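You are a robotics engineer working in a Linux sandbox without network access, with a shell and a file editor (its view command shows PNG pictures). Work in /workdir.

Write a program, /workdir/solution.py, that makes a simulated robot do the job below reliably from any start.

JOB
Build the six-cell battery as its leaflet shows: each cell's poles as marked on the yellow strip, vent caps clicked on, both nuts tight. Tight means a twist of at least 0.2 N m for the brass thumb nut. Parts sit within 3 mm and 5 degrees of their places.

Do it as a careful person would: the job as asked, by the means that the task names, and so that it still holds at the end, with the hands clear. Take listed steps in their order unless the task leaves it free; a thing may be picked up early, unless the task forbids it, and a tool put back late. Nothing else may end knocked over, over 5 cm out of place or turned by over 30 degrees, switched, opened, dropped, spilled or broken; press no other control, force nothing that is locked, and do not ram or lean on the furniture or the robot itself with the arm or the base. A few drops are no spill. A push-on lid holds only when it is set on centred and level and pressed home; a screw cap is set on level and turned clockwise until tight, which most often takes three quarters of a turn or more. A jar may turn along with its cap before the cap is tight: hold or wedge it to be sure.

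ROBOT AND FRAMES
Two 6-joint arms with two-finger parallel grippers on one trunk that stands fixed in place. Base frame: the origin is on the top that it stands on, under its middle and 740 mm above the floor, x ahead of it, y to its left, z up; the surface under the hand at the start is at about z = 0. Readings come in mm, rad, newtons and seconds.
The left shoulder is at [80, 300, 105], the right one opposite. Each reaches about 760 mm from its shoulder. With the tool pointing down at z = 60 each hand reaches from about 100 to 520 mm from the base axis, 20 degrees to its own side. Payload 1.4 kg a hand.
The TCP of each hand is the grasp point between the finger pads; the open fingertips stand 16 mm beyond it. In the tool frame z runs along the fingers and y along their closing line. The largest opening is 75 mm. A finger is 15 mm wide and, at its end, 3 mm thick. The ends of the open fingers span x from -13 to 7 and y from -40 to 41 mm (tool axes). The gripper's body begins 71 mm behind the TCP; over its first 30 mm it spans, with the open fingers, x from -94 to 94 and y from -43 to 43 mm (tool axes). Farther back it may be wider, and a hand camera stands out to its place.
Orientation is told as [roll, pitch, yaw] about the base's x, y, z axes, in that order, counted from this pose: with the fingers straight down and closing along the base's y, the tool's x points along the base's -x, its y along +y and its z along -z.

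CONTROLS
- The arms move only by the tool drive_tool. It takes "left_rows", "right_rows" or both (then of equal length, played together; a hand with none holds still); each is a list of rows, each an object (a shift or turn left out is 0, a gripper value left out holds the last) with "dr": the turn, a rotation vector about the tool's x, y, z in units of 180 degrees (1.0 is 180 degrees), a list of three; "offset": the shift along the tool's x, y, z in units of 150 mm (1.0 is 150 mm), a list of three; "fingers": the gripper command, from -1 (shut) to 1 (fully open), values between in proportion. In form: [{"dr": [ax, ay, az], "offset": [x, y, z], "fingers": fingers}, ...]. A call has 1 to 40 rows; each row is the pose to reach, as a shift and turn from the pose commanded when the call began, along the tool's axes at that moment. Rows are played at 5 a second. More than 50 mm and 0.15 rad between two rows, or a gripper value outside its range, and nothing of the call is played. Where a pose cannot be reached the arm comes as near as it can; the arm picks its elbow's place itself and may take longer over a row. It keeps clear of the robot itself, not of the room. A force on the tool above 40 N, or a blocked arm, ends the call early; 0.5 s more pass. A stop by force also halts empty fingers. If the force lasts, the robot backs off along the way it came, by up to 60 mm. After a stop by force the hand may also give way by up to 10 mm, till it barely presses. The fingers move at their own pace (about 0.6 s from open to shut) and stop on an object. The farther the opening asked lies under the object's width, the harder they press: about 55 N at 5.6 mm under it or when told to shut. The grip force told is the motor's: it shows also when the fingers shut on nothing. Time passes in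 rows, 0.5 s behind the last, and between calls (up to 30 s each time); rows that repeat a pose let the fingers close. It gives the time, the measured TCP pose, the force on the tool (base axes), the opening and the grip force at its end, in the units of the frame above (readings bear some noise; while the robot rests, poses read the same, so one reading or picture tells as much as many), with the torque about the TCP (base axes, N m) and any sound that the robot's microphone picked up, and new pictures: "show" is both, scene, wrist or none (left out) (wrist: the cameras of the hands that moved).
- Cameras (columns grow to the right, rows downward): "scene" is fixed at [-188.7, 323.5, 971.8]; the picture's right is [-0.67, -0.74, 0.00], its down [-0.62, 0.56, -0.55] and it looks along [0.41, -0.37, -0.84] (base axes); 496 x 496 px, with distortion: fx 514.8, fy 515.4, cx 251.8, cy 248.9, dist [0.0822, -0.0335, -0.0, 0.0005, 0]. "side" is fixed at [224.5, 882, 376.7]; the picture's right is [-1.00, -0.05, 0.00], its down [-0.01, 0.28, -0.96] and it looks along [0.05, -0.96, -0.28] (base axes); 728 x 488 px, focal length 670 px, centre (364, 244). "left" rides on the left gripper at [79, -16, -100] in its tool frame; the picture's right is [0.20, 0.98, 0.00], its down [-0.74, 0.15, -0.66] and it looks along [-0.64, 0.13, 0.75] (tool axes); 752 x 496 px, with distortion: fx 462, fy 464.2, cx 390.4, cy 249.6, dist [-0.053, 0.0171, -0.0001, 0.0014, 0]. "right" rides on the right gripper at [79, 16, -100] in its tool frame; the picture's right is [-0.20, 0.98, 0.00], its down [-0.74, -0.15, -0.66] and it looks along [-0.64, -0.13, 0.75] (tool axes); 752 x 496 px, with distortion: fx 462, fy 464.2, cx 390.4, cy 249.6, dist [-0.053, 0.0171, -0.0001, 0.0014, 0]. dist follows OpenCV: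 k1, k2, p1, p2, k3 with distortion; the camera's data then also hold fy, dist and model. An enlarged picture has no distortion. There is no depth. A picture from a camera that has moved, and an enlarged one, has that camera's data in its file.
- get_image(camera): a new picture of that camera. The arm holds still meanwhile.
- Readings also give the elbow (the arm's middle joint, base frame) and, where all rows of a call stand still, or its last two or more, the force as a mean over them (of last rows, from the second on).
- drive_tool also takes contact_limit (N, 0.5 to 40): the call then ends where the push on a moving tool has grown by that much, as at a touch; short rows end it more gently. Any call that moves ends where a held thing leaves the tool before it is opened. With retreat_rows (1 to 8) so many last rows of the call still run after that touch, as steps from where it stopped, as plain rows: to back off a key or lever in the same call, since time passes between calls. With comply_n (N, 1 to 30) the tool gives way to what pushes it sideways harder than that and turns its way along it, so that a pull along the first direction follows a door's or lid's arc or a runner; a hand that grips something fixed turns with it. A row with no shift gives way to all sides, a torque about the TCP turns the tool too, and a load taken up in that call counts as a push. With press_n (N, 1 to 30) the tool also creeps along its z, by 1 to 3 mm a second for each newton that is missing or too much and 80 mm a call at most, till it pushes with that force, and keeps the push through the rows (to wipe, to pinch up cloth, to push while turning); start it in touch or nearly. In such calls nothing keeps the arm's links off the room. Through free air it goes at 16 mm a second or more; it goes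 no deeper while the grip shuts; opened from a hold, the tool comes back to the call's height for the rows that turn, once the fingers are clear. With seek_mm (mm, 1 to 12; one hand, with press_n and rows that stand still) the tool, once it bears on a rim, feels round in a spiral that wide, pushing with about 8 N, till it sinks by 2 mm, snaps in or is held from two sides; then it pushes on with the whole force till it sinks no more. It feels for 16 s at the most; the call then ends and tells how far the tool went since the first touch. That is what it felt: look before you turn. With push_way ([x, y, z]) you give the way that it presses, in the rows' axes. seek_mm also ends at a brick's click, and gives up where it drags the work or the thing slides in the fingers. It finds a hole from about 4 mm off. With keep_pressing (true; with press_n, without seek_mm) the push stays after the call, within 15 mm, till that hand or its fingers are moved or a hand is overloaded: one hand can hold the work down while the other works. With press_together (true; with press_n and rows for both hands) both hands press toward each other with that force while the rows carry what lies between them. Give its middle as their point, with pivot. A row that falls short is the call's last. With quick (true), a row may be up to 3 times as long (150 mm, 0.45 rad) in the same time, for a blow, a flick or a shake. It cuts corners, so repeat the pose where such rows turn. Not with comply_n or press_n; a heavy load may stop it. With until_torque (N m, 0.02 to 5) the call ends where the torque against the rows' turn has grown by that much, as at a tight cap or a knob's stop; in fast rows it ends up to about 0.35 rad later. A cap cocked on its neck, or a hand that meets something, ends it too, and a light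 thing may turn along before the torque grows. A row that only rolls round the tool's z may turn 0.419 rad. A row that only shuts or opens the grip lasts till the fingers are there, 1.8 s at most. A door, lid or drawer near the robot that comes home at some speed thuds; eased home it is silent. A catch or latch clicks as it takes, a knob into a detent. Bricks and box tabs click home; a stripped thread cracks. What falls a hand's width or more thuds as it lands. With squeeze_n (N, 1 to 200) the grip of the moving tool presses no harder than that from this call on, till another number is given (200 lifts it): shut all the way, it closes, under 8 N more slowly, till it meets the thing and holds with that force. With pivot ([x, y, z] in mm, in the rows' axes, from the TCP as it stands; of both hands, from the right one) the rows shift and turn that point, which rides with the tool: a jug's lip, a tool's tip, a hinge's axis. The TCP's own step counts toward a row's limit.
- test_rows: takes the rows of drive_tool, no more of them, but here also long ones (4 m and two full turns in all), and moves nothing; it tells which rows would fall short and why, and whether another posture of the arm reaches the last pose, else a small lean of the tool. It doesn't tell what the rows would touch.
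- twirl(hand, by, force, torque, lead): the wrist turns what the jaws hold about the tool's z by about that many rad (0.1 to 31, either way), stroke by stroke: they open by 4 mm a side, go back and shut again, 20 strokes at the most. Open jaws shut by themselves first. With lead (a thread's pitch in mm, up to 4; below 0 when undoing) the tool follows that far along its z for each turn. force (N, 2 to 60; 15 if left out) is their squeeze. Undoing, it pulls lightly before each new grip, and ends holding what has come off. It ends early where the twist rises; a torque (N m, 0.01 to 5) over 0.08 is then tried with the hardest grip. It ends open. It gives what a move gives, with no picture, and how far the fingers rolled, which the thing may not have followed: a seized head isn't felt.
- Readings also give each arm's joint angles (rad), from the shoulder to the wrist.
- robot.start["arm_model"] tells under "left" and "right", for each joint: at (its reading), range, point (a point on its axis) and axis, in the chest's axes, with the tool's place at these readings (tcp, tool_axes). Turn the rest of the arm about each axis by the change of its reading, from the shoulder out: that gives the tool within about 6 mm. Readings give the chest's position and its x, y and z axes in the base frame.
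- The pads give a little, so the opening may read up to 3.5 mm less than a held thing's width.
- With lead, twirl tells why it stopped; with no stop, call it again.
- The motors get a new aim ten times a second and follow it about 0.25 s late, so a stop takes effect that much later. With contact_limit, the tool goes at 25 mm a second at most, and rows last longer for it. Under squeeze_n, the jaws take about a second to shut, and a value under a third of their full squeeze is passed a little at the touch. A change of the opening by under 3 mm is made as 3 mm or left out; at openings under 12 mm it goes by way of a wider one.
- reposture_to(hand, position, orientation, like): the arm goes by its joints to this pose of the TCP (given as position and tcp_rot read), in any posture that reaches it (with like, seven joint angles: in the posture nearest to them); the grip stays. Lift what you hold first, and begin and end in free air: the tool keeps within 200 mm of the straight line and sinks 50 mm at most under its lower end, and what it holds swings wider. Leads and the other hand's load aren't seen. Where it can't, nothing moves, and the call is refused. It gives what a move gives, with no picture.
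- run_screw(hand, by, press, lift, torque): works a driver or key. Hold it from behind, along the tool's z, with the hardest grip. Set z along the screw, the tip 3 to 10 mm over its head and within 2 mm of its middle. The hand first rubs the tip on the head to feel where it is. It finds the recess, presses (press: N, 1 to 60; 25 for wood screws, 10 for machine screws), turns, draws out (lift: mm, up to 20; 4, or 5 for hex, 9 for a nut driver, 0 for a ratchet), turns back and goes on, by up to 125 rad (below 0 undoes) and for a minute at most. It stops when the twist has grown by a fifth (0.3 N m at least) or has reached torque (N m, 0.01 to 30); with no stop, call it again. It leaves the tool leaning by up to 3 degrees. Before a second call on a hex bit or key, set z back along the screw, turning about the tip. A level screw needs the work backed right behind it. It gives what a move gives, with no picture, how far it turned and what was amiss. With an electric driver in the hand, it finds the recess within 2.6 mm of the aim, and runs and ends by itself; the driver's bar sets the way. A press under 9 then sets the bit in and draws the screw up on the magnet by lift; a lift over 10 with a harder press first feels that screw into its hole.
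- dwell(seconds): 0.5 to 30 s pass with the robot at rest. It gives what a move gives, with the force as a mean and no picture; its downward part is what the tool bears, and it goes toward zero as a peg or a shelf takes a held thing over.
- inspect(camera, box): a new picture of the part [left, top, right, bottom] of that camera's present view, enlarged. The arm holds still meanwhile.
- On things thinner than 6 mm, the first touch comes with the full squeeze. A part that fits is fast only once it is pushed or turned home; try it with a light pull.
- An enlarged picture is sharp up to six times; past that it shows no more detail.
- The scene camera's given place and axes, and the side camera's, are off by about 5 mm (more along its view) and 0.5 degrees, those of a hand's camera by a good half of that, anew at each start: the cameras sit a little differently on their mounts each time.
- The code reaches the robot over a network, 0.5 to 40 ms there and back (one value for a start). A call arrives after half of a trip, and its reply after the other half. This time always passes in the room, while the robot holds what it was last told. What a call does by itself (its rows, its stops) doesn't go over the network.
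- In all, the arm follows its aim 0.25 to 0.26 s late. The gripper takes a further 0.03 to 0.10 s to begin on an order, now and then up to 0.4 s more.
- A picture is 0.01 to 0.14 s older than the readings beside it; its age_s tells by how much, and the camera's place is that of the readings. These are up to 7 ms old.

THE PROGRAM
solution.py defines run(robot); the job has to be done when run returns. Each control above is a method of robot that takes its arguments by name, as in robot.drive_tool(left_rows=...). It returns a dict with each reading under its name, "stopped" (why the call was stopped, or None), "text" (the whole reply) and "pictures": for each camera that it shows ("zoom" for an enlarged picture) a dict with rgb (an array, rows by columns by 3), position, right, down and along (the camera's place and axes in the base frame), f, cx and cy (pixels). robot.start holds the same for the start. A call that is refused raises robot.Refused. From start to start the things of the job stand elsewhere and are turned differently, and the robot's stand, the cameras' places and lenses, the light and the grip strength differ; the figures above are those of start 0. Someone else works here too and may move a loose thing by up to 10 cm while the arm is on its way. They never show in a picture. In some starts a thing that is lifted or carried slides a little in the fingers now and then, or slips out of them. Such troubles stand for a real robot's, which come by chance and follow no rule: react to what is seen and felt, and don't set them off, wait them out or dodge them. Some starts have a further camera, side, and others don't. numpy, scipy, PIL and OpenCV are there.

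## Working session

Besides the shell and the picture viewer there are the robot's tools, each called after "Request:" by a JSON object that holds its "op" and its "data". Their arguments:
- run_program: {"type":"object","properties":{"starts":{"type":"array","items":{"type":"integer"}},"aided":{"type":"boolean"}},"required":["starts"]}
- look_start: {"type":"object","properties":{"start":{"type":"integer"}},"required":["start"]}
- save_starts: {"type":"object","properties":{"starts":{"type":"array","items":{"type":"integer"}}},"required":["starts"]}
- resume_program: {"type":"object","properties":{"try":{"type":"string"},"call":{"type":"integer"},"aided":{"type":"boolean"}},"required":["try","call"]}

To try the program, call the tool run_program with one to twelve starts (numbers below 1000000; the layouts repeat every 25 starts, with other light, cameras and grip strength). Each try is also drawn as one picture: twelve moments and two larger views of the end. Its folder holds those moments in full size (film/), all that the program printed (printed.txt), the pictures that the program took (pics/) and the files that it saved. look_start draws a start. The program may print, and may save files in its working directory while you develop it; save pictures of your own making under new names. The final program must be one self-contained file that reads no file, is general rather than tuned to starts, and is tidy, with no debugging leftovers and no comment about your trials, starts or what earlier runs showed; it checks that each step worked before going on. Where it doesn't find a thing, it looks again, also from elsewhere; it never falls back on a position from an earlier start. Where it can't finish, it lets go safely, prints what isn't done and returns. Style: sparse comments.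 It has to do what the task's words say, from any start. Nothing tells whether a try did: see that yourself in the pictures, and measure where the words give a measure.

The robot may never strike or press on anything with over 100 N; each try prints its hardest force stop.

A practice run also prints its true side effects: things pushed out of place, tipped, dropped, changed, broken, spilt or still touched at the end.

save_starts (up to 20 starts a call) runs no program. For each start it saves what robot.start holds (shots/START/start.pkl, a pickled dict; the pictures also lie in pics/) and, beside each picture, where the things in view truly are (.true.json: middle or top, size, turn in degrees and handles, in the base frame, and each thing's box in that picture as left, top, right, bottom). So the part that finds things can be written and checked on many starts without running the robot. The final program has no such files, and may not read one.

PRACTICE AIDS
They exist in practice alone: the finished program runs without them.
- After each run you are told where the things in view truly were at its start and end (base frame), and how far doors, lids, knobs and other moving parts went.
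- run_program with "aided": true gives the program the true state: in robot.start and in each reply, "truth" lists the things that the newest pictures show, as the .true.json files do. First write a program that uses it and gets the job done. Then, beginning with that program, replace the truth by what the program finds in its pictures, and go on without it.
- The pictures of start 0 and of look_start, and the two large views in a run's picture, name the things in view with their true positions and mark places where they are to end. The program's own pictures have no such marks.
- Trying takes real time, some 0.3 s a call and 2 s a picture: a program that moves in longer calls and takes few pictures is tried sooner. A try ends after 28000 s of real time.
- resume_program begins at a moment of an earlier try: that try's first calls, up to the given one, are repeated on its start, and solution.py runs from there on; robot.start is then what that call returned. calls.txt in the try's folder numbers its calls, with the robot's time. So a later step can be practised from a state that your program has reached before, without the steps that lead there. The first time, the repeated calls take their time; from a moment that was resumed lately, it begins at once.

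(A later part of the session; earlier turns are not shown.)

```bash
cd /workdir && cat src/90_job.py
```

```text
# ---------------------------------------------------------------- the job

def allow(mm, up, tilt, yaw):
    return np.array([mm, mm, up, tilt * DEG, tilt * DEG, yaw * DEG])


class Job:
    # How near a part must be over its place before it goes down.
    AIM = dict(cell=allow(1.2, 2.5, 1.5, 2), cap=allow(0.6, 1.5, 2.5, 30), link=allow(0.8, 1.5, 2.5, 2),
               cover=allow(0.8, 2, 1, 0.35), nut=allow(0.5, 1.5, 2, 30))

    # Where else to aim if it doesn't go in: mm along and across the line of sight, and degrees. For the rest, and for the cover.
    TRIES = ([(0, 0, 0), (1.5, 0, 0), (-1.5, 0, 0), (0, 1.2, 0), (0, -1.2, 0), (3, 0, 0), (-3, 0, 0)],
             [(0, 0, 0), (0, 0, 0), (0, 0, 0.7), (0, 0, -0.7), (2, 0, 0), (-2, 0, 0), (0, 2, 0), (0, -2, 0)])

    # Twists (N m) as read, with the joints' friction: from where a nut bears, and where it is well tight.
    SNUG, TIGHT = 0.18, 0.5

    def __init__(self, robot):
        self.rig = Rig(robot)
        self.world, self.space, self.belief = self.rig.world, self.rig.space, self.rig.belief
        self.planner, self.steps, self.rounds = Planner(self.rig), [], []
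        self.part, self.shaken, self.doubt, self.whole = None, False, False, set()

    def lay_out(self):
        """The leaflet's steps. The carrier's frame has the strip at -y and pocket 1 at -x."""
        rig, world = self.rig, self.world
        if not rig.explore(lambda: world.all('carrier')):
            raise Trouble('the carrier is not to be found')
        carrier = world.all('carrier')[0]
        for _ in range(3):
            side = int(world.strip < 0)
            if abs(world.strip) > 5 and (abs(world.marks[side]) > 2).sum() >= 3:
                break
            out = carrier.where()[:3, 1] * (2 * side - 1)
            marks = move(carrier.where(), np.outer(np.arange(6) - 2.5, PITCH * X) + 25 * Z) + 32 * out
            rig.view_from_above(rig.arms, marks, np.ones(6), out)
        if not world.strip:
            raise Trouble('the yellow strip was not seen')
        side = int(world.strip < 0)
        red_first = (world.marks[side] * (-1) ** np.arange(6)).sum() * (1 - 2 * side) >= 0
        carrier.become(carrier.guess() @ flat(0, 0, np.pi * side))
        pockets = [Place('cell', f'cell {i + 1}', carrier, flat((i - 2.5) * PITCH, 0, np.pi * ((i % 2 == 0) != red_first), FLOOR)) for i in range(6)]
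        caps = [Place('cap', f'vent cap {i + 1}', pocket, pose(LID * Z)) for i, pocket in enumerate(pockets)]
        links = [Place('link', f'link {i + 1}-{i + 2}', carrier, flat((i - 2) * PITCH, POST * (-1) ** i, 0, FLOOR + COLLAR), pockets[i:i + 2])
                 for i in range(5)]
        cover = Place('cover', 'the cover', carrier, pose(COVER_SEAT * Z))
        nuts = [Place('nut', f'thumb nut {i + 1}', carrier, pose((x, 0, NUT_SEAT + THREAD_START))) for i, x in enumerate((-STUD, STUD))]
        self.steps = [pockets[::2], pockets[1::2], caps, links[::2], links[1::2], [cover], nuts]
        # One nut run home alone would tip the cover, so the other is brought down to it first.
        self.rounds = [(nuts[0], 0.6), (nuts[1], None), (nuts[0], None), (nuts[1], None)]

    def line(self, arm, T, grasp, rises):
        Q, leans = arm.column(T[None], grasp[None], np.asarray(rises, float))
        if np.isinf(leans).any():
            raise Trouble(f'out of the {arm.name} arm\'s reach')
        return Q[0]

    def rise(self, arm, T, height, speed=0.6):
        """Straight up from here, or leaning about T where reach runs out, as far as the robot's own body allows."""
        Q, leans = arm.column(T[None], (inv(T) @ arm.where())[None], np.linspace(0, height, 12)[1:])
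        Q = np.vstack([arm.q, Q[np.isfinite(leans)]])
        gaps = arm.own_gaps(Q, arm.width)
        Q = Q[1:np.argmin(np.r_[gaps > min(gaps[0], 0) - 4, False])]
        if len(Q):
            self.rig.glide(arm, Q, speed)

    def sight(self, arm, T, grasp, height, point):
        """Takes the hand over T, set back as far as its camera needs to have the point in view."""
        back, shares, shifts = unit((T @ grasp)[:3, 0] * (1, 1, 0)), np.array([1, 0.8, 0.6]), (-50, -25, 0, 25, 50, 80, 120)
        ways, frame = np.array(list(itertools.product(shifts, shares))), self.rig.frames[arm.name]
        Q, leans = arm.column(np.array([pose(k * back) @ T for k in shifts]), grasp, shares * height)
        Q, leans = Q.reshape(-1, 6), leans.ravel()
        eyes = arm.where(Q) @ arm.mount.T
        P = ((point - eyes[:, :3, 3])[:, None] @ eyes[:, :3, :3])[:, 0]
        gaps = self.space.gaps(arm, Q, max(arm.opening, arm.width * bool(arm.held)), arm.held and move(arm.held.T, arm.held.shape.bulk))
        cost = 30 * np.maximum(-0.3 - P[:, 1] / P[:, 2], 0) + abs(ways) @ (0.01, -3) + 30 * np.exp(-gaps.min(1) / 4) + leans
        if not arm.held:
            cost += 6 * (frame.at(frame.clear, frame.pixels(P[:, None] + np.outer((-7, 0, 7), X))) == 0).mean(1)
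        cost[leans > (22 * DEG if arm.held and arm.held.kind == 'cell' else 1)] += 50
        self.rig.travel(arm, Q[cost.argmin()])

    def take(self, arm, part, later):
        rig, grips, kind = self.rig, self.planner.grips(part), part.kind
        rises, choice = self.planner.rises(kind, self.planner.sunk(part)), None
        for attempt in range(5):
            costs = self.planner.at_part(arm, part) + later
            if choice is not None and costs[choice] < costs.min() + 2 and part.fit and norm(part.where()[:3, 3] - T[:3, 3]) < 15:
                break
            choice = np.unravel_index(costs.argmin(), costs.shape)
            if np.isinf(costs[choice]):
                raise Trouble(f'no way to take the {kind} as it now lies')
            turned, grasp, width = grips.turns[choice[0]], grips.poses[choice[1]], grips.widths[choice[1]]
            T, arm.opening = part.where() @ turned, min(width + 22, 75)
            self.sight(arm, T, grasp, rises[2] + 45 - 15 * (attempt % 2), move(T, part.shape.key))
            rig.look(arm, part)
            if part.lost or self.planner.grips(part) is not grips:
                raise Trouble(f'the {kind} does not lie as it did')
        else:
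            if not part.fit and (part.sightings < 4 or part.failures > 1):
                self.world.forget(part)
            raise Trouble(f'the {kind} was not seen well')
        Q = self.line(arm, part.where() @ turned, grasp, rises)
        spares = np.array([22, 16, 11, self.planner.spare][3 * (grips is ASKEW[kind]):])
        spares = spares[(lowest_tip(part.where() @ turned @ grasp, width + spares) > 1) | (spares == spares[-1])]
        gaps = [self.space.gaps(arm, Q, width + spare, skip=part) for spare in spares]
        own, gaps = np.array([(gap[:, 0].min(), gap[:, 2:].min()) for gap in gaps]).T
        spare = spares[np.argmax(np.minimum(gaps, spares / 2) + 2 * np.minimum(own, 5) + 0.01 * spares)]
        arm.opening, room = min(width + spare, 75), np.clip(min(gaps[spares == spare][0], spare / 2) / 3, 1, 2.5)
        rig.travel(arm, Q[2], 0.6)
        if part not in rig.look(arm, part, most=4, seek=False) and (part.lost or part.failures < 2):
            raise Trouble(f'the {kind} is not under the hand')
        T = part.where() @ turned
        rig.settle(arm, pose(rises[2] * Z) @ T @ grasp, grips.pad, allow(room, 5, 4, 4), 5)
        rig.glide(arm, self.line(arm, T, grasp, rises[1::-1]), 0.3)
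        if not rig.settle(arm, T @ grasp, grips.pad, allow(1.8, 1.3, 3, 3 if kind != 'cover' else 1.5) * (1, 1, 1, 1, 1, 9 if len(grips.turns) > 2 and not part.fallen() else 1), 6):
            if norm(move(arm.where(), grips.pad) - move(T @ grasp, grips.pad)) > 4:
                raise Trouble(f'the fingers did not get round the {kind}')
        rig.shut(arm, 12 if grips.shorts[choice[1]] else 200)
        if not -4.5 - 6 * (grips is ASKEW[kind]) < arm.width - width < 2.5:
            raise Trouble(f'the fingers missed the {kind}')
        self.hold(arm, part)
        if grips.shorts[choice[1]]:
            self.draw_out(arm, part)
        self.rise(arm, part.where(), grips.top)
        rig.look(arm, part, most=3)

    def draw_out(self, arm, part):
        """Draws a part that could only be pinched by its rim back to where the fingers get round it."""
        back = -unit(arm.where()[:3, 2] * (1, 1, 0))
        Q, room = arm.solve(np.array([pose(k * back + 3 * Z) for k in range(0, 41, 4)]) @ arm.where())
        Q = Q[:1 + np.argmin(np.r_[(room > 0.03) & (self.space.gaps(arm, Q, arm.width)[:, 2:].min(1) > 1), False][1:])]
        self.rig.glide(arm, np.vstack([Q, arm.solve(pose(-2.5 * Z) @ arm.where(Q[-1]))[0]]), 0.2, False)
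        self.let_go(arm, None)
        part.restart(flat(*part.T[:2, 3]), np.zeros((6, 6)))
        part.loosen(part.resting(5, 4))

    def hold(self, arm, part):
        """The part now rides with the hand, squared and centred between the fingers."""
        floor = self.world.floor
        floor.votes[floor.near(part, 15) & (not self.planner.sunk(part))] = 2
        part.pass_to(arm)
        arm.held, arm.gripped = part, arm.width
        self.unsettle(part, *(2, 8) if self.planner.askew else (1, 2))
        pinch = part.shape.key[2] * Z
        across = part.T[1, :3]
        axes = [Z] if len(GRIPS[part.kind].turns) > 2 and abs(across[2]) < 0.7 else np.delete(np.eye(3), abs(across).argmax(), 0)
        rows = [np.r_[across, np.cross(pinch, across)]] + [np.r_[0, 0, 0, np.cross(axis, across)] for axis in axes]
        misses = np.r_[-move(part.T, pinch)[1], -(axes @ across)]
        self.belief.measure(Guess(None, rows @ part.A), misses, [0.3, 0.01, 0.01][:len(rows)])

    def unsettle(self, part, mm, deg):
        A = adjoint(pose(part.shape.key[2] * Z))
        part.loosen(A @ spread(mm, deg) @ A.T)

    def offset(self, part, seat):
        """How far a part is from its seat: sideways and upward (mm), tilt and turn (degrees)."""
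        T = inv(seat) @ part.where()
        count = len(GRIPS[part.kind].turns)
        return norm(T[:2, 3]), T[2, 3], lean(T) / DEG, abs(wrap(yaw_of(T) * count)) / count / DEG * (count < 3)

    def watch(self, arm, part, place):
        """Looks at a part and at what it goes onto."""
        near = [p.part for p in place.pockets] + [place.base()] * (place.base() is not None)
        good = self.rig.look(arm, part, *near, most=3 + len(near), seek=False)
        if part.kind == 'nut' and place.holder and part is arm.held:
            self.rig.overlook(move(place.where(), [0 * Z]), part, place.base(), detail=2.6, seek=False)
        placed = lambda: any(t.kind == 'carrier' or isinstance(t.holder, Thing) for t in good)
        if place.holder and (part.kind == 'cover' or not placed()):
            carrier = self.steps[0][0].holder
            good += self.rig.overlook(move(carrier.where(), carrier.shape.bulk), part, carrier, detail=1.3, seek=False)
            if carrier.lost or not (placed() or part.kind == 'cover'):
                raise Trouble(f'the place of {place.name} is not where it was')
        return part in good

    def put(self, arm, places):
        rig, part = self.rig, arm.held
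        kind, grips = part.kind, GRIPS[part.kind]
        costs = {place: self.planner.at_place(arm, place, part)[:, 0] for place in places}
        place = min(costs, key=lambda p: costs[p].min())
        steep = kind == 'cap' and place.holder and max(part.moves, part.failures) < 2 and abs(part.T[2, 2]) < np.cos(46 * DEG)
        if np.isinf(costs[place].min()) or steep:
            return self.set_down(arm)
        turned, rises = grips.turns[costs[place].argmin()], self.planner.rises(kind, place.entry)
        seat = lambda: place.where() @ turned
        line = lambda heights: self.line(arm, seat(), inv(part.T), heights)
        self.unsettle(part, 0.3, 0.7)
        aside = 70 * seat()[:3, 1] * np.sign(seat()[:3, 1] @ (arm.chain.base - seat()[:3, 3])) * (kind == 'cover' and place.entry > 0)
        self.sight(arm, pose(aside) @ seat(), inv(part.T), rises[-1], move(seat(), place.entry * Z))
        rig.look(arm, part, place.base())
        rig.travel(arm, line(rises)[-1], then=line(np.linspace(rises[-1], place.entry + 8, 8)), speed=0.6)
        self.watch(arm, part, place)
        if place.holder is None:
            rig.glide(arm, line([3, -1]), 0.15, False)
            if self.offset(part, seat())[1] > 7:
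                self.planner.barred.append(seat()[:3, 3])
                raise Trouble(f'something keeps the {kind} off the table')
        else:
            ahead = unit((part.where() - arm.camera().T)[:3, 3] * (1, 1, 0))
            for along, across, twist in self.TRIES[kind == 'cover']:
                shift = pose(along * ahead + across * np.cross(Z, ahead))
                if self.insert(arm, part, place, lambda: shift @ seat() @ flat(0, 0, twist * DEG)):
                    break
                rig.glide(arm, line(np.linspace(self.offset(part, seat())[1], place.entry + 6, 5)[1:]), 0.2)
                self.watch(arm, part, place)
            else:
                part.failures += part.failures % 3 == 0
                raise Trouble(f'{place.name} does not go in')
            self.seated(part, place, seat())
        self.let_go(arm, place.base())
        self.check(arm, part, place, turned)

    def insert(self, arm, part, place, seat):
        rig, within, entry = self.rig, self.AIM[part.kind], place.entry
        height = lambda: self.offset(part, seat())[1]
        drop = np.eye(6)[1] / (norm(seat()[:2, 3] - arm.chain.base[:2]) - arm.chain.OUT)
        for attempt in range(4):
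            hover = arm.where(self.line(arm, seat(), inv(part.T), [entry - 1])[0] - 4.5 * drop)
            if attempt and rig.settle(arm, hover, part.T[:3, 3], within, 0):
                break
            rig.settle(arm, hover, part.T[:3, 3], within)
            self.watch(arm, part, place)
            if self.offset(part, seat())[0] > 20:
                break
        if self.offset(part, seat())[0] > 5:
            raise Trouble(f'{place.name} cannot be brought over its place')
        rig.snapped = False
        rig.drive(arm, arm.commands(arm.q + np.linspace(0, height() - entry + 6, 7)[[1, 2, 3, 4, 5, 6, 6], None] * drop))
        for force in (4, 7):
            if height() > entry - 3.5:
                self.press(arm, part, force)
        if part.kind == 'nut':
            return self.start_thread(arm, part, height)
        if height() > entry - 3 and not rig.snapped:
            return False
        if part.kind == 'cap':
            return self.snap(arm, part, height)
        rig.glide(arm, self.line(arm, seat(), inv(part.T), np.linspace(height(), -1.5, 4)[1:]), 0.15, False)
        self.unsettle(part, 0.7, 1.5)
        place.base().loosen(place.base().resting(0.7, 0.3))
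        self.watch(arm, part, place)
        _, up, tilt, _ = self.offset(part, seat())
        return up < 3.5 + 0.4 * tilt * (part.kind == 'cover') and tilt < (11 if part.kind == 'cover' else 7)

    def press(self, arm, part, force):
        self.rig.drive(arm, [arm.q + arm.sag(arm.q) + arm.strain(arm.q, -force * Z, part.T[:3, 3])] * 2)

    def snap(self, arm, part, height):
        for force in range(8, 33, 4):
            self.press(arm, part, force)
            if self.rig.snapped or height() < -5:
                break
        self.press(arm, part, 0)
        return self.rig.snapped

    def twist(self, arm, Q, push, speed):
        Q = arm.paced(Q, speed)
        Q = np.vstack([Q, Q[-1]])
        self.rig.drive(arm, arm.commands(Q) + [arm.strain(q, -push * Z, GRIPS['nut'].pad) for q in Q])

    def start_thread(self, arm, nut, height):
        """Turns the nut to and fro under a light push till it has dropped over the stud's tip."""
        for _ in range(2):
            T = pose(nut.where()[:3, 3])
            Q, free = (a[len(a) // 2:] for a in self.planner.sweep(arm, T, inv(T) @ arm.where(), nut))
            path = Q[:1 + np.argmin(np.r_[free[1:23], 0])]
            self.twist(arm, path, 3, 0.5)
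            if height() < 5:
                break
            self.twist(arm, path[::-1], 3, 0.5)
            if height() >= 5:
                break
        return height() < 5

    def seated(self, part, place, seat):
        """A part that has gone home shows where it was in the hand, which betters the aim with the next one."""
        base = place.base().guess()
        off = (base @ (inv(base.T) @ seat)).inv() @ part.guess()
        self.belief.measure(Guess(None, off.A[:2]), -nudge_of(off.T)[:2], [0.6, 0.6])

    def let_go(self, arm, holder):
        rig, part = self.rig, arm.held
        T = part.where()
        spares = np.array([14, 10, 7, 5])
        gaps = np.array([self.space.gaps(arm, arm.q, arm.gripped + spare + 1.5)[0, 4:].min() for spare in spares])
        part.pass_to(holder)
        arm.held = None
        rig.release(arm, arm.gripped + 1.5 + spares[np.argmax(np.minimum(gaps, spares / 2))])
        self.rise(arm, T, GRIPS[part.kind].clear + 15, 0.3)

    def sits(self, part, place, play=1.0):
        seats = place.where() @ GRIPS[part.kind].turns[:2]
        side, up, tilt, turn = min((self.offset(part, seat) for seat in seats), key=lambda off: off[3])
        return side < 2 * play and abs(up) < (5 if part.kind == 'nut' else 1.6 * play) and max(tilt, turn) < 3.3 * play

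    def check(self, arm, part, place, turned):
        """Makes sure that a part that was let go sits as it should, by a second look from elsewhere if need be."""
        rig, grips, seat = self.rig, GRIPS[part.kind], place.where() @ turned
        if place.holder is None:
            part.restart(place.rest, np.zeros((6, 6)))
            part.loosen(part.resting(3 + 20 * lean(inv(place.T) @ place.rest), 4))
            part.moves += 1
            self.rise(arm, seat, grips.top - grips.clear - 15)
            return rig.look(arm, part)
        home, doubt = inv(part.holder.where()) @ seat, spread((1.2, 1.2, 3.5 if part.kind == 'nut' else 1.2), 2)
        place.part = part
        for look in range(5):
            part.restart(home, doubt * (1, 1, 1, 9, 9)[look])
            if look > 1:
                rig.view_from_above([arm], move(seat, part.shape.bulk), np.ones(len(part.shape.bulk)), wanted=[part])
            seen = bool(part.fit) if look > 1 else self.watch(arm, part, place)
            if not look:
                self.rise(arm, seat, grips.top - grips.clear - 15)
            if seen and self.sits(part, place, 1 + 0.1 * look):
                return
            if part.kind == 'cap' and look and (seen or place.base().fit):
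                return part.restart(home, doubt / 9)
            if seen and look > 2:
                break
        place.part = None
        if seen:
            part.pass_to(None)
        else:
            self.world.forget(part)
            if part.kind == 'cap' and place.base().misses > 2:
                self.world.forget(place.base())
                place.holder.part = None
        raise Trouble(f'{place.name} does not sit right')

    def set_down(self, arm):
        places = [place for places in self.steps for place in places if place.kind == arm.held.kind and not place.part]
        spot = self.loosely(lambda: self.planner.relay(arm, arm.held, 0, self.planner.ends(places)))[1]
        if spot is None:
            raise Trouble(f'no spot to set the {arm.held.kind} down on')
        self.put(arm, [spot])

    def loosely(self, plan):
        """The best plan with the usual room for the fingers; if that is poor, with less room or with the hand askew."""
        ways = []
        for manner in ((8.0, False, 0), (4.0, False, 8), (6.0, True, 12), (1.0, False, 40), (1.0, True, 44)):
            if ways and min(ways)[0] < manner[2] + 14:
                break
            self.planner.spare, self.planner.askew = manner[:2]
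            way = plan()
            ways.append((way[0] + manner[2], manner, way))
        _, (self.planner.spare, self.planner.askew, _), way = min(ways)
        return way

    def torque(self, arm, nut):
        """The twist (N m) with which the nut resists a clockwise turn, the joints' friction included."""
        return arm.torque[2] + np.cross(arm.where()[:3, 3] - nut.where()[:3, 3], arm.force)[2] / 1000

    def wring(self, arm, nut, path, torque, near):
        """One stroke, in shorter steps near the seat and in the hardest grip once the nut bears. Returns its last twist."""
        at, end, firm = 0, len(path) - 1, torque > self.SNUG
        self.rig.shut(arm, 200 if firm else 25)
        if not 22 < arm.width < 27.5:
            raise Trouble('the fingers missed a nut')
        last = 0
        while at < end:
            degrees = np.clip((0.9 - last) / 0.2, 1, 4) if firm else 30 if near else 360
            to = min(at + degrees / 5, end)
            Q = between(np.linspace(at, to, 2 + int(to - at)), np.arange(end + 1), path)
            if firm:
                self.rig.drive(arm, arm.commands(Q)[[-1, -1]])
            else:
                self.twist(arm, Q[1:], 1, 0.9)
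            at, before, last = to, last, self.torque(arm, nut)
            torque = min((before + last) / 2, last) if firm else min(last, self.TIGHT)
            if torque > self.TIGHT:
                break
            if torque > self.SNUG and not firm and at < end:
                self.rig.shut(arm)
                firm = True
        self.rig.release(arm, NUT_OPENING)
        if torque <= self.TIGHT:
            self.rig.glide(arm, path[::-1])
        nut.T = nut.T @ pose(-THREAD_PITCH * at / 72 * Z)
        nut.loosen(spread((0, 0, 0.3), 0))
        return torque

    def screw(self, place, level=None):
        """Runs a nut down, stroke by stroke, to that height over the level cover; or else till it is tight."""
        rig, nut, cover = self.rig, place.part, self.steps[-2][0].part
        self.part, height = nut, lambda: nut.T[2, 3] - NUT_SEAT
        nut.restart(pose((place.T[0, 3], 0, nut.T[2, 3])), spread((0.2, 0.2, 1), 0.3))
        arm, poses = self.planner.stroke(nut, place.where() @ pose(-THREAD_START * Z))
        arm.opening = NUT_OPENING
        self.sight(arm, nut.where(), poses[0], 60, nut.where()[:3, 3])
        rig.look(arm, nut, place.base())
        rig.travel(arm, self.line(arm, nut.where(), poses[0], [17])[0], 0.6)
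        if not self.watch(arm, nut, place):
            raise Trouble(f'{place.name} is not under the hand')
        rig.glide(arm, self.line(arm, nut.where(), poses[0], [8, 0]), 0.3)
        torque = self.TIGHT * place.tight
        for _ in range(6 + 900 // len(poses)):
            cover.loosen(spread(0.15, 0.05))
            self.watch(arm, nut, place)
            if level is not None and height() < level + 2 * (torque > self.SNUG):
                break
            rig.settle(arm, nut.where() @ poses[0], GRIPS['nut'].pad, allow(2, 1.5, 3, 6), 3)
            torque = self.wring(arm, nut, arm.solve(nut.where() @ poses)[0], torque, height() < 1.5 or torque > self.SNUG)
            place.tight = torque > self.TIGHT
            if place.tight:
                break
        else:
            raise Trouble(f'{place.name} does not run down')
        self.rise(arm, nut.where(), 50, 0.4)

    def audit(self):
        """Opens again each place whose part has been knocked off it. Returns whether there was one."""
        rig, carrier = self.rig, self.steps[0][0].holder
        places = [place for places in self.steps[3:] for place in places if place.part]
        places = [place for place in places if place.kind == places[-1].kind]
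        if places:
            rig.overlook(move(carrier.where(), carrier.shape.bulk), *(place.part for place in places), detail=1.4, seek=False)
        for place in places:
            part = place.part
            part.misses = min(part.misses, 1)
            for _ in range(3):
                if part.misses in (1, 2):
                    part.loosen(spread(0.7, 1))
                    rig.view_from_above(rig.arms, move(part.where(), part.shape.bulk), np.ones(len(part.shape.bulk)), wanted=[part])
            if part.misses > 2:
                place.part, place.tight = None, False
                self.world.forget(part)
        self.doubt = False
        return not all(place.part for place in places)

    def advance(self):
        """Makes one move toward the first step that isn't done."""
        rig, world, carrier = self.rig, self.world, self.steps[0][0].holder
        places = next((left for places in self.steps if (left := [place for place in places if not place.part])), None)
        if carrier.lost:
            rig.overlook(world.floor.grid[world.floor.near(carrier, 100)])
        for arm in rig.arms:
            if arm.held:
                due = places and places[0].kind == arm.held.kind and not carrier.lost
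                return self.put(arm, places) if due and arm.held.failures % 3 < 2 else self.set_down(arm)
        if not carrier.lost and (self.doubt or places and places[0].kind == 'cover') and self.audit():
            return
        if not places:
            self.screw(*self.rounds[0])
            return self.rounds.pop(0)
        kind = places[0].kind
        if not rig.explore(lambda: world.loose(kind) and not carrier.lost):
            raise Trouble(f'no {"carrier" if carrier.lost else kind} is to be found')
        astray = [part for part in world.loose(kind) if self.planner.sunk(part) and part.failures < 3]
        cost, arm, part, targets, later = self.loosely(lambda: self.planner.choose(astray or world.loose(kind), places))
        if np.isinf(cost):
            for part in world.loose(kind):
                part.failures += 1
                rig.view_from_above(rig.arms, move(part.where(), part.shape.bulk), np.ones(len(part.shape.bulk)), wanted=[part])
            rig.explore(lambda: kind not in world.missing(), 4)
            raise Trouble(f'no {kind} can be brought to its place')
        self.part, self.whole = part, set(FALLEN) - set(world.missing())
        self.take(arm, part, later)
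        if arm.held:
            self.put(arm, targets)

    def recover(self):
        """Gets a working hand clear, and finds out how things stand."""
        rig, world, drop = self.rig, self.world, None
        for arm in rig.arms:
            if arm.held and arm.width < arm.gripped - 4:
                drop = arm.held.middle()
                world.forget(arm.held)
                arm.held = None
            if not arm.held and not arm.opening:
                rig.release(arm, max(arm.width + 12, 40 * (drop is not None)))
            if abs(arm.q - arm.rest).max() > 0.1:
                T = arm.held.where() if arm.held else arm.where()
                self.rise(arm, T, np.clip(170 - T[2, 3], 10, 70), 0.4)
                rig.look(arm, arm.held)
        if drop is not None:
            P = world.floor.grid[::2, ::2][norm(world.floor.grid[::2, ::2, :2] - drop[:2]) < 130] + 20 * Z
            for _ in range(2):
                rig.view_from_above(rig.arms, P, np.exp(-(norm(P[:, :2] - drop[:2]) / 90) ** 2))
        rig.explore(lambda: not self.whole & set(world.missing()), 12)
        self.shaken, self.doubt, self.whole = False, True, self.whole - set(world.missing())

    def insist(self, step, patience):
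        """Repeats a step till it goes through."""
        for left in range(patience, -1, -1):
            try:
                if self.shaken:
                    self.recover()
                return step()
            except SETBACKS as trouble:
                self.shaken = True
                if not left:
                    raise
                print('Trying again:', trouble)
                if self.part:
                    self.part.failures += 1

    def build(self):
        if not self.steps:
            self.insist(self.rig.survey, 3)
            self.insist(self.lay_out, 3)
        for _ in range(80):
            if self.rounds:
                self.insist(self.advance, 14)

    def clear(self, arm):
        if arm.held:
            self.set_down(arm)
        self.rig.travel(arm, PARK)

    def finish(self):
        """Sets down what is still held, takes the hands away, and tells what isn't done."""
        for arm in sorted(self.rig.arms, key=lambda arm: not arm.held):
            try:
                self.insist(lambda: self.clear(arm), 3)
            except SETBACKS as trouble:
                print(f'The {arm.name} hand is not back at rest:', trouble)
        undone = [f'{place.name} is not in place' for places in self.steps for place in places if not place.part]
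        undone += [f'{place.name} is not tight' for places in self.steps[-1:] for place in places if not place.tight]
        print('Not done: ' + ('; '.join(undone) or 'the whole job') if undone or not self.steps else 'The battery is built.')


def run(robot):
    job = Job(robot)
    try:
        job.build()
    except SETBACKS as trouble:
        print('Giving up:', trouble)
    job.finish()
```

```bash
cd /workdir && cat src/60_world.py; cat dev/mk.sh; cat dev/r_t.py
```

```text
# ---------------------------------------------------------------- the table and what stands on it

COUNT = dict(leaflet=1, carrier=1, cell=6, cover=1, link=5, cap=6, nut=2)
WEIGHT = dict(cell=1.5, cover=0.8, link=0.2, cap=0.02, nut=0.5)
# To find a part: its telling stuff, the least area of that (mm2), turns to try, how far to look round it, in what steps.
CLUES = dict(leaflet=(PAPER, 9000, np.arange(-24, 25, 8), (70, 130), 14), carrier=(BLUE, 2500, np.arange(0, 180, 8), (100, 20), 10),
             cell=(RED, 120, np.arange(0, 360, 20), (8, 8), 4), cover=(BLACK, 450, np.arange(0, 180, 9), (30, 6), 6),
             link=(ORANGE, 90, np.arange(0, 180, 15), (5, 5), 2.5), cap=(YELLOW, 60, [0], (4, 4), 2),
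             nut=(BRASS, 100, [0], (8, 8), 2))
# How a part that has fallen over can lie on the table: the axes that it tips about, and the angles.
FALLEN = dict(cell=([X, -X, Y, -Y], [90]), cap=([Y], [90, 180]), nut=([Y], [47, 90, 180]), link=([X], [90, 180]), cover=([X], [120]))


def tipped(kind, angles):
    return [SHAPES[kind].laid(axis, deg) for deg in angles for axis in FALLEN[kind][0][:4 if deg else 1]]


def corners(box):
    return np.array([(x, y, z) for x in box[[0, 3]] for y in box[[1, 4]] for z in box[[2, 5]]])


class Thing(Frame):
    """A part. Its pose counts from its holder: a hand, another part, or (None) the table."""

    def __init__(self, belief, kind, T, cov):
        super().__init__(belief, T, cov)
        self.kind, self.shape, self.holder, self.lost, self.fit = kind, SHAPES[kind], None, False, None
        self.failures = self.moves = self.sightings = self.misses = 0

    def guess(self):
        return super().guess() if self.holder is None else self.holder.guess() @ super().guess()

    def where(self):
        return self.T if self.holder is None else self.holder.where() @ self.T

    def pass_to(self, holder):
        self.become(self.guess() if holder is None else holder.guess().inv() @ self.guess())
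        self.holder = holder

    def middle(self):
        return move(self.where(), self.shape.middle)

    def fallen(self):
        return lean(self.where()) > 20 * DEG

    def resting(self, mm, deg, up=0.05, tilt=0.05):
        """The covariance of a part that may have slid and turned on the table."""
        A = adjoint(inv(self.where()) @ pose(self.middle()))
        return A @ spread((mm, mm, up), (tilt, tilt, deg)) @ A.T

    def sliding(self, mm, deg):
        """The covariance of a held part that may have slid between the fingers."""
        A = adjoint(inv(self.T) @ pose(6 * Z))
        return A @ spread((mm, 1, mm), (3, deg, 3)) @ A.T


class Floor:
    """Which squares of the table have been seen bare, or covered by something that is no part."""
    STEP, ORIGIN = 10.0, np.array([-90.0, -900])

    def __init__(self):
        self.grid = np.dstack([np.moveaxis(np.indices((88, 180)), 0, -1) * self.STEP + self.ORIGIN, np.zeros((88, 180))])
        self.votes, self.searched = np.zeros((88, 180)), np.zeros((2, 88, 180))
        self.lo, self.hi = np.array([-999, -440.0]), np.array([600, 440.0])
        self.survey()

    def at(self, layer, P):
        i = np.clip(np.rint((P[..., :2] - self.ORIGIN) / self.STEP), 0, np.array(layer.shape) - 1).astype(int)
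        return layer[i[..., 0], i[..., 1]]

    def inside(self, mm):
        return ((self.grid[..., :2] > self.lo + mm) & (self.grid[..., :2] < self.hi - mm)).all(-1)

    def near(self, thing, mm):
        middle, size, angle = cv2.minAreaRect(np.float32(move(thing.where(), thing.shape.bulk)[:, :2]))
        P = move(inv(flat(*middle, angle * DEG)), self.grid)[..., :2]
        return norm(np.maximum(abs(P) - np.array(size) / 2, 0)) < mm

    def take(self, view, eye, unhidden):
        P = move(inv(eye), self.grid)
        uv, coarse = view.pixels(P), norm(P) / view.focal[0]
        seen = (P[..., 2] > 30) & (view.at(unhidden, uv) > 0) & (norm(P) < 4 * eye[2, 3]) & (coarse < 6)
        t = tint(view.at(view.rgb, uv))
        wood = (abs(t[..., 0] - 0.225) < 0.06) & (abs(t[..., 1] - 0.47) < 0.115) & (t[..., 2] > -1.1)
        self.votes = np.clip(self.votes + seen * np.where(wood, 1.5, -1), -2, 3)
        free = cv2.erode(unhidden, np.ones((15, 15)))
        for searched, height in zip(self.searched, (10, LID)):
            P = move(inv(eye), self.grid + height * Z)
            sharp = np.clip(1.9 - norm(P) / view.focal[0], 0, 1) * np.clip(2 * (eye[2, 3] - height) / norm(P), 0, 1)
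            searched += (P[..., 2] > 30) * view.at(free, view.pixels(P)) * sharp
        self.survey()

    def survey(self):
        """The table's bounds, beyond which walls may stand, and the heights to keep above."""
        bare = cv2.morphologyEx(np.uint8(self.votes > 0), cv2.MORPH_OPEN, np.ones((3, 3)))
        _, patch, stats, _ = cv2.connectedComponentsWithStats(cv2.dilate(bare, np.ones((7, 7))))
        bare = bare & (stats[patch, 4] > 500)
        if bare.sum() > 500:
            xs, ys = np.nonzero(bare.sum(1) > 7)[0], np.nonzero(bare.sum(0) > 7)[0]
            self.lo[1], self.hi = min(self.grid[0, ys[0], 1] - 4, -440), np.maximum(self.grid[xs[-1], ys[-1], :2] + 4, (600, 440))
        covered = np.uint8(self.inside(15) & (self.votes < 0) & (self.grid[..., 0] > 180))
        solid = cv2.morphologyEx(covered, cv2.MORPH_OPEN, np.ones((5, 5)))
        self.height = np.where(solid, 100 + 20 * cv2.distanceTransform(solid, cv2.DIST_L2, 3), 0)
        self.apart = np.minimum(cv2.distanceTransform(1 - solid, cv2.DIST_L2, 5), 99) * self.STEP - 5
        self.height = cv2.dilate(self.height, np.ones((9, 9)))


class World:
    def __init__(self, belief):
        self.belief, self.things, self.floor, self.upsets = belief, [], Floor(), []
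        self.strip, self.marks = 0.0, np.zeros((2, 6))
        self.scales = {kind: Numbers(belief, np.eye(1) * (0.15 / shape.size) ** 2) for kind, shape in SHAPES.items()}
        self.scales['link'].shift(0.008)

    def all(self, kind):
        return [t for t in self.things if t.kind == kind and not t.lost]

    def loose(self, kind):
        return [t for t in self.all(kind) if t.holder is None]

    def missing(self):
        return [kind for kind, count in COUNT.items() if len(self.all(kind)) < count]

    def shown(self):
        return [t for t in self.things if not t.lost and not getattr(t.holder, 'lost', False)]

    def forget(self, thing):
        thing.lost = True
        if thing.sightings > 2:
            self.upsets.append((thing.middle()[:2], 250))
        self.floor.searched[:, self.floor.near(thing, 110)] = 0
        if thing.kind != 'carrier':
            self.things.remove(thing)
            thing.drop()

    def upset(self, place):
        """Whether things hereabouts may have fallen over."""
        return any(norm(place[:2] - middle) < radius for middle, radius in self.upsets)

    def others(self, eye, but=None):
        return [(t.shape, inv(eye) @ t.where()) for t in self.shown() if t is not but]

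    def fit(self, view, camera, thing, extra=0):
        eye = camera()
        guess = eye.inv() @ thing.guess()
        sight, scale = move(guess.T, thing.shape.key), self.scales[thing.kind]
        far, ray = norm(sight), np.r_[sight @ guess.T[:3, :3], 0, 0, 0]
        guess = Guess(pose(scale.value * sight) @ guess.T, guess.A + np.outer(ray, scale.A))
        blur = spread(far / 900, 0.08 + far / 3000) + np.outer(ray, ray) * (0.2 * far / view.focal[0] / thing.shape.size) ** 2
        fit = Fit(view, thing.shape, guess.T, self.belief.cov(guess) + blur + extra, self.others(eye.T, thing))
        fit.guess, fit.blur = guess, blur
        fit.good = fit.count >= 20 and fit.surprise < 40 and fit.score > min(0.42 + 0.006 * fit.surprise, 0.52)
        return fit

    def accept(self, thing, fit):
        self.belief.learn(fit.guess, fit.pull, fit.info, fit.blur)
        thing.fit, thing.misses, thing.sightings = fit, 0, thing.sightings + 1

    def see(self, view, camera, most=9, wanted=()):
        """Fits the known things that show. Returns those that fitted and those that are plainly not there."""
        eye, sizes = inv(camera().T), {}
        for thing in self.shown():
            thing.fit = None
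            uv = view.pixels(move(eye @ thing.where(), thing.shape.edges[::5, :3]))
            shows = view.at(view.clear, uv) > 0
            if (shows.mean() > 0.1 or thing in wanted and shows.sum() > 3) and (thing.kind != 'leaflet' or view.fixed):
                sizes[thing] = norm(np.ptp(uv[shows], axis=0)) * (1.5 if thing.kind == 'carrier' else 1)
        chosen = sorted(sizes, key=lambda t: (t not in wanted, -sizes[t]))[:most]
        good, failed = [], []
        for thing in sorted(chosen, key=lambda t: (t.kind == 'leaflet', -sizes[t])):
            if sizes[thing] > 14:
                fit = self.fit(view, camera, thing)
                (good if fit.good else failed).append(thing)
                if fit.good:
                    self.accept(thing, fit)
        gone = []
        for thing in failed:
            fit = self.fit(view, camera, thing)
            ways = ([thing.resting(7, 8 if thing.shape.size < 100 else 3)] if thing.holder is None else
                    [thing.sliding(3, 8), thing.sliding(8, 18)] if isinstance(thing.holder, Arm) else [])
            for wider in ways:
                if not fit.good and fit.share > 0.3:
                    wide = self.fit(view, camera, thing, wider)
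                    if wide.good and wide.score > max(0.6, fit.score + 0.1):
                        thing.loosen(wider)
                        fit = wide
            if fit.good:
                self.accept(thing, fit)
                good.append(thing)
            elif fit.share > 0.5 and sizes[thing] > 20:
                thing.misses += 1
                gone += [thing] * bool(fit.score < 0.36 or thing.misses > 3)
        return good, gone

    def find(self, view, camera, kinds):
        """Looks for parts that aren't known yet, wherever their colour shows. A cell that lies may show its black end alone."""
        found, clues = [], [(kind, *CLUES[kind][:2]) for kind in kinds] + [('cell', BLACK, 200)] * ('cell' in kinds)
        for kind, stuff, least in clues:
            weight = view.like(stuff)
            if kind in ('leaflet', 'carrier'):
                weight = cv2.morphologyEx(weight, cv2.MORPH_CLOSE, np.ones((5, 5)))
            for uv, area in sorted(zip(*view.spots(weight, 12)), key=lambda spot: -spot[1])[:14 * (len(self.belief.free) > 11)]:
                eye, ray = camera().T, view.rays(uv)
                down = -(eye[:3, :3] @ ray)[2]
                far = (eye[2, 3] - SHAPES[kind].key[2]) / max(down, 1e-3)
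                place, area = move(eye, ray * far), area * (far / view.focal[0]) ** 2
                upset = kind in FALLEN and kind in self.missing() and self.upset(place)
                if down < 0.25 or far < 40 or area < least / (1 + upset) or norm(place[:2]) > 950 or place[0] > 740:
                    continue
                if stuff != CLUES[kind][0] and not upset:
                    continue
                likely = kind in self.missing() and min([norm(t.middle() - place) for t in self.shown()], default=0) < 350 or kind == 'carrier'
                if kind != 'leaflet' and (far > (0.8, 1.6)[bool(likely)] * view.focal[0] * (1 + SHAPES[kind].size / 40) or area > 25 * least):
                    continue
                first, explained = np.inf, False
                for other in self.shown():
                    T = inv(eye) @ other.where()
                    (depth,), (made_of,) = other.shape.cast(inv(T)[:3, 3], ray[None] @ T[:3, :3], -1.5)
                    sure = other.fit is not None and other.fit.score > 0.6
                    alike = made_of == stuff or sure and other.kind == kind or {made_of, stuff} == {YELLOW, BRASS} and (sure or other.sightings > 2)
                    if other.kind == 'carrier' and depth < np.inf:  # its strip
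                        x, y, z = abs(move(inv(T), depth * ray))
                        alike |= x < 130 and 29 < y < 34 and 11 < z < 40
                    explained |= depth < far + 400 if alike else depth < far + 8 and (made_of == PAPER or not upset)
                    first = min(first, depth)
                if explained:
                    continue
                thing = self.try_out(view, camera, kind, stuff, ray, upset, max(eye[2, 3] - first * down, 0))
                if thing:
                    found.append(self.enter(thing))
                    if COUNT[kind] == 1:
                        break
        return found

    def placings(self, view, eye, kind, stuff, ray, rests, height):
        """Poses on that ray in which a part's colours match the picture, the best first."""
        shape, (yaws, reach, step) = SHAPES[kind], CLUES[kind][2:]
        near = [(s, T) for s, T in self.others(eye) if norm(np.cross(ray, move(T, s.middle))) < s.size + 2 * shape.size]
        shifts = np.mgrid[-reach[0]:reach[0] + 1:step, -reach[1]:reach[1] + 1:step].reshape(2, -1).T
        way, tries = eye[:3, :3] @ ray, []

        def onto_ray(yaw, rest, key):
            T = flat(0, 0, yaw * DEG, height)
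            key = move(T @ rest, key)
            T[:2, 3] = (eye[:3, 3] + way * (key[2] - eye[2, 3]) / way[2] - key)[:2]
            return T

        for rest in rests:
            lying = kind in FALLEN and lean(rest) > 0
            for yaw in np.arange(0, 360, np.diff(yaws)[0] if len(yaws) > 1 else 30) if lying and (len(yaws) > 1 or lean(rest) < 3) else yaws:
                T = onto_ray(yaw, rest, shape.key)
                line = Outline(view, shape, inv(eye) @ T @ rest, near, 100, cut=False)
                if len(line.P) > 15 and (line.inner == stuff).sum() > 2 * lying - 1:
                    T = onto_ray(yaw, rest, line.P[line.inner == stuff].mean(0)) if lying else T
                    uv, n, _ = line.project(view, inv(eye) @ T @ rest)
                    spots = view.pixels(move(inv(eye) @ T, move(rest, line.P) + np.c_[shifts, 0 * shifts[:, 0]][:, None]))
                    score = line.match(view, spots, n, max(1.5, 0.6 * step * view.focal[0] / norm(move(T @ rest, shape.key) - eye[:3, 3])))
                    tries += [(score[i], T @ flat(*shifts[i]) @ rest) for i in np.argsort(-score)[:1 + (shape.size > 100)]]
        return [T for score, T in sorted(tries, key=lambda t: -t[0]) if score > 0.4]

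    def try_out(self, view, camera, kind, stuff, ray, upset, height, least=0.62):
        """A part on that ray that fits the picture, if any. Where things are upset it may lie, lean, or be at that height."""
        shape, (yaws, _, step), eye = SHAPES[kind], CLUES[kind][2:], camera().T
        groups = [([pose(R=turn(Y * 29 * DEG * (kind == 'leaflet')))], 0, False, 3 if shape.size > 100 else 2)]
        if upset:
            groups += [([rest], 0, False, 2) for rest in tipped(kind, FALLEN[kind][1])]
            groups += [(tipped(kind, (0, 30, 60, 90, 120, 180)), h, True, 6) for h in {0, height * (height > 4)}]
        thing, best = Thing(self.belief, kind, np.eye(4), np.zeros((6, 6))), None
        for rests, h, loose, count in groups:
            handicap = loose * (0.04 if shape.size > 50 else 0.1)
            tries = self.placings(view, eye, kind, stuff, ray, rests, h)[:count] if least + handicap < 0.9 else []
            while tries:
                thing.T = tries.pop(0)
                turning = 0.6 * np.diff(yaws)[0] if len(yaws) > 1 else 18 if 0 < lean(thing.T) < 3 else 0.1
                cov = thing.resting(1.2 * step, turning, *(8, 15) * loose) + spread(0, (0, kind == 'leaflet', 0))
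                thing.restart(thing.T, cov)
                fit = self.fit(view, camera, thing)
                if loose and fit.score > 0.3:
                    thing.restart(eye @ fit.T, cov := cov / 4)
                    fit = self.fit(view, camera, thing)
                lowest = move(eye @ fit.T, shape.edges[:, :3])[:, 2].min()
                if fit.good and fit.share > 0.45 and fit.score - handicap > least and (not loose or -5 < lowest < h + 25):
                    best, least = (fit, thing.T, cov), fit.score - handicap + 0.01
                    if kind == 'carrier':
                        tries += [thing.T @ flat(*fit.shift[[0, 1, 5]]) @ flat(k * PITCH, 0) for k in (-1, 0, 1)]
        if best is None:
            return thing.drop()
        thing.restart(*best[1:])
        thing.loosen(thing.resting(60, 10))
        self.accept(thing, best[0])
        return thing

    def rethink(self, view, camera, thing):
        """From afar a small part that has fallen over looks like one that stands; a near picture tells."""
        thing.lost, ray = True, unit(move(inv(camera().T), thing.middle()))
        height = move(thing.where(), thing.shape.bulk)[:, 2].min()
        least = max(thing.fit.score + 0.05, 0.62) if thing.fit else 0.62
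        other = self.try_out(view, camera, thing.kind, CLUES[thing.kind][0], ray, True, max(height, 0), least)
        thing.lost = False
        if other and other.where()[:3, 2] @ thing.where()[:3, 2] < 0.94:
            self.forget(thing)
            self.enter(other)
        elif other:
            other.drop()

    def enter(self, thing):
        """Adds a newly found part; a known one that it overlaps must have been moved."""
        around = self.floor.near(thing, 15 + 0.6 * min(thing.shape.hi[2], 110))
        self.floor.votes[around] = np.maximum(self.floor.votes[around], 0)
        same = [t for t in self.things if t.kind == thing.kind]
        if same and thing.kind == 'carrier':
            flip = flat(0, 0, np.pi * (same[0].T[:2, 0] @ thing.T[:2, 0] < 0))
            same[0].become(thing.guess() @ flip)
            same[0].lost, same[0].fit = False, thing.fit
            thing.drop()
            return same[0]
        same.sort(key=lambda other: norm(other.middle() - thing.middle()))
        stale = [other for other in same if other.holder is None and other.fit is None]
        if same and norm(same[0].middle() - thing.middle()) < 0.9 * min(thing.shape.hi - thing.shape.lo):
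            if same[0] not in stale or not same[0].misses:
                thing.drop()
                return same[0]
            self.forget(same[0])
        elif stale and len(same) > COUNT[thing.kind]:
            self.forget(stale[0])
        self.things.append(thing)
        return thing

    def unhidden(self, view, eye):
        layer = view.clear.copy()
        for thing in self.shown():
            T, shape = inv(eye) @ thing.where(), thing.shape
            for box in shape.hull if thing.kind in ('carrier', 'cover') else [np.r_[shape.lo, shape.hi]]:
                view.hide(move(T, corners(box)), 3, layer)
        return layer

    def read_strip(self, view, eye, carrier):
        """Counts on which long side the yellow strip shows, and which of its marks are red."""
        ring = 7.6 * np.array([(1, 0, 1), (1, 0, -1), (-1, 0, 1), (-1, 0, -1)]) / 2 ** 0.5
        xs = (np.arange(6) - 2.5) * PITCH
        for k, side in enumerate((-1, 1)):
            marks = np.c_[xs, np.full(6, 31.6 * side), np.full(6, 25.3)]
            P = move(inv(eye) @ carrier.where(), marks[:, None] + np.r_[ring, 16 * np.array([X, -X])])
            rays = unit(P).reshape(-1, 3)
            depth = np.min([s.cast(inv(T)[:3, 3], rays @ T[:3, :3])[0] for s, T in self.others(eye)], 0).reshape(6, 6)
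            facing = -side * unit(P) @ (inv(eye) @ carrier.where())[:3, 1]
            uv = view.pixels(P)
            shows = (depth > norm(P) - 2) & (view.at(view.clear, uv) > 0) & (facing * view.focal[0] / norm(P) > 0.2)
            t = tint(view.at(view.rgb, uv))
            yellow = shows * np.clip((t[..., 1] - 0.5) * 4, -1, 1)
            self.strip -= side * yellow[:, 4:].sum()
            self.marks[k] += (shows * np.clip((t[..., 0] - 0.5) * 4, -1, 1))[:, :4].sum(1) * (yellow[:, 4:].sum() > 0)
#!/bin/bash
# mk.sh [extra dev files]: builds solution.py
cd /workdir; cat src/*.py > solution.py; for f in "$@"; do cat dev/$f.py >> solution.py; done; python3 -m py_compile solution.py && wc -l solution.py
def run(robot):
    D.save=False; D.verbose=False
    job=resumed(robot,'/workdir/runs/051_start267/job0034.pkl'); rig=job.rig; arm=rig.arms[1]
    out=pickle.load(open('/workdir/runs/051_start267/tests.pkl','rb'))[:30]; res=[[] for _ in out]
    for actual,asked in ((38,24),(24,24),(24,38)):
        arm.opening=actual; rig.drive(arm,[arm.aimed]*3); arm.opening=asked
        for r,(C,t) in zip(res,out): r.append('ok' if 'every row' in robot.test_rows(right_rows=arm.rows(C))['text'] else '--')
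    for r,(C,t) in zip(res,out): print('T','ok' if 'every row' in t else '--',*r,'%.1f %.1f %.1f'%tuple(arm.own_gaps(C[-6:],w).min() for w in (38.,24.,60.)))
```

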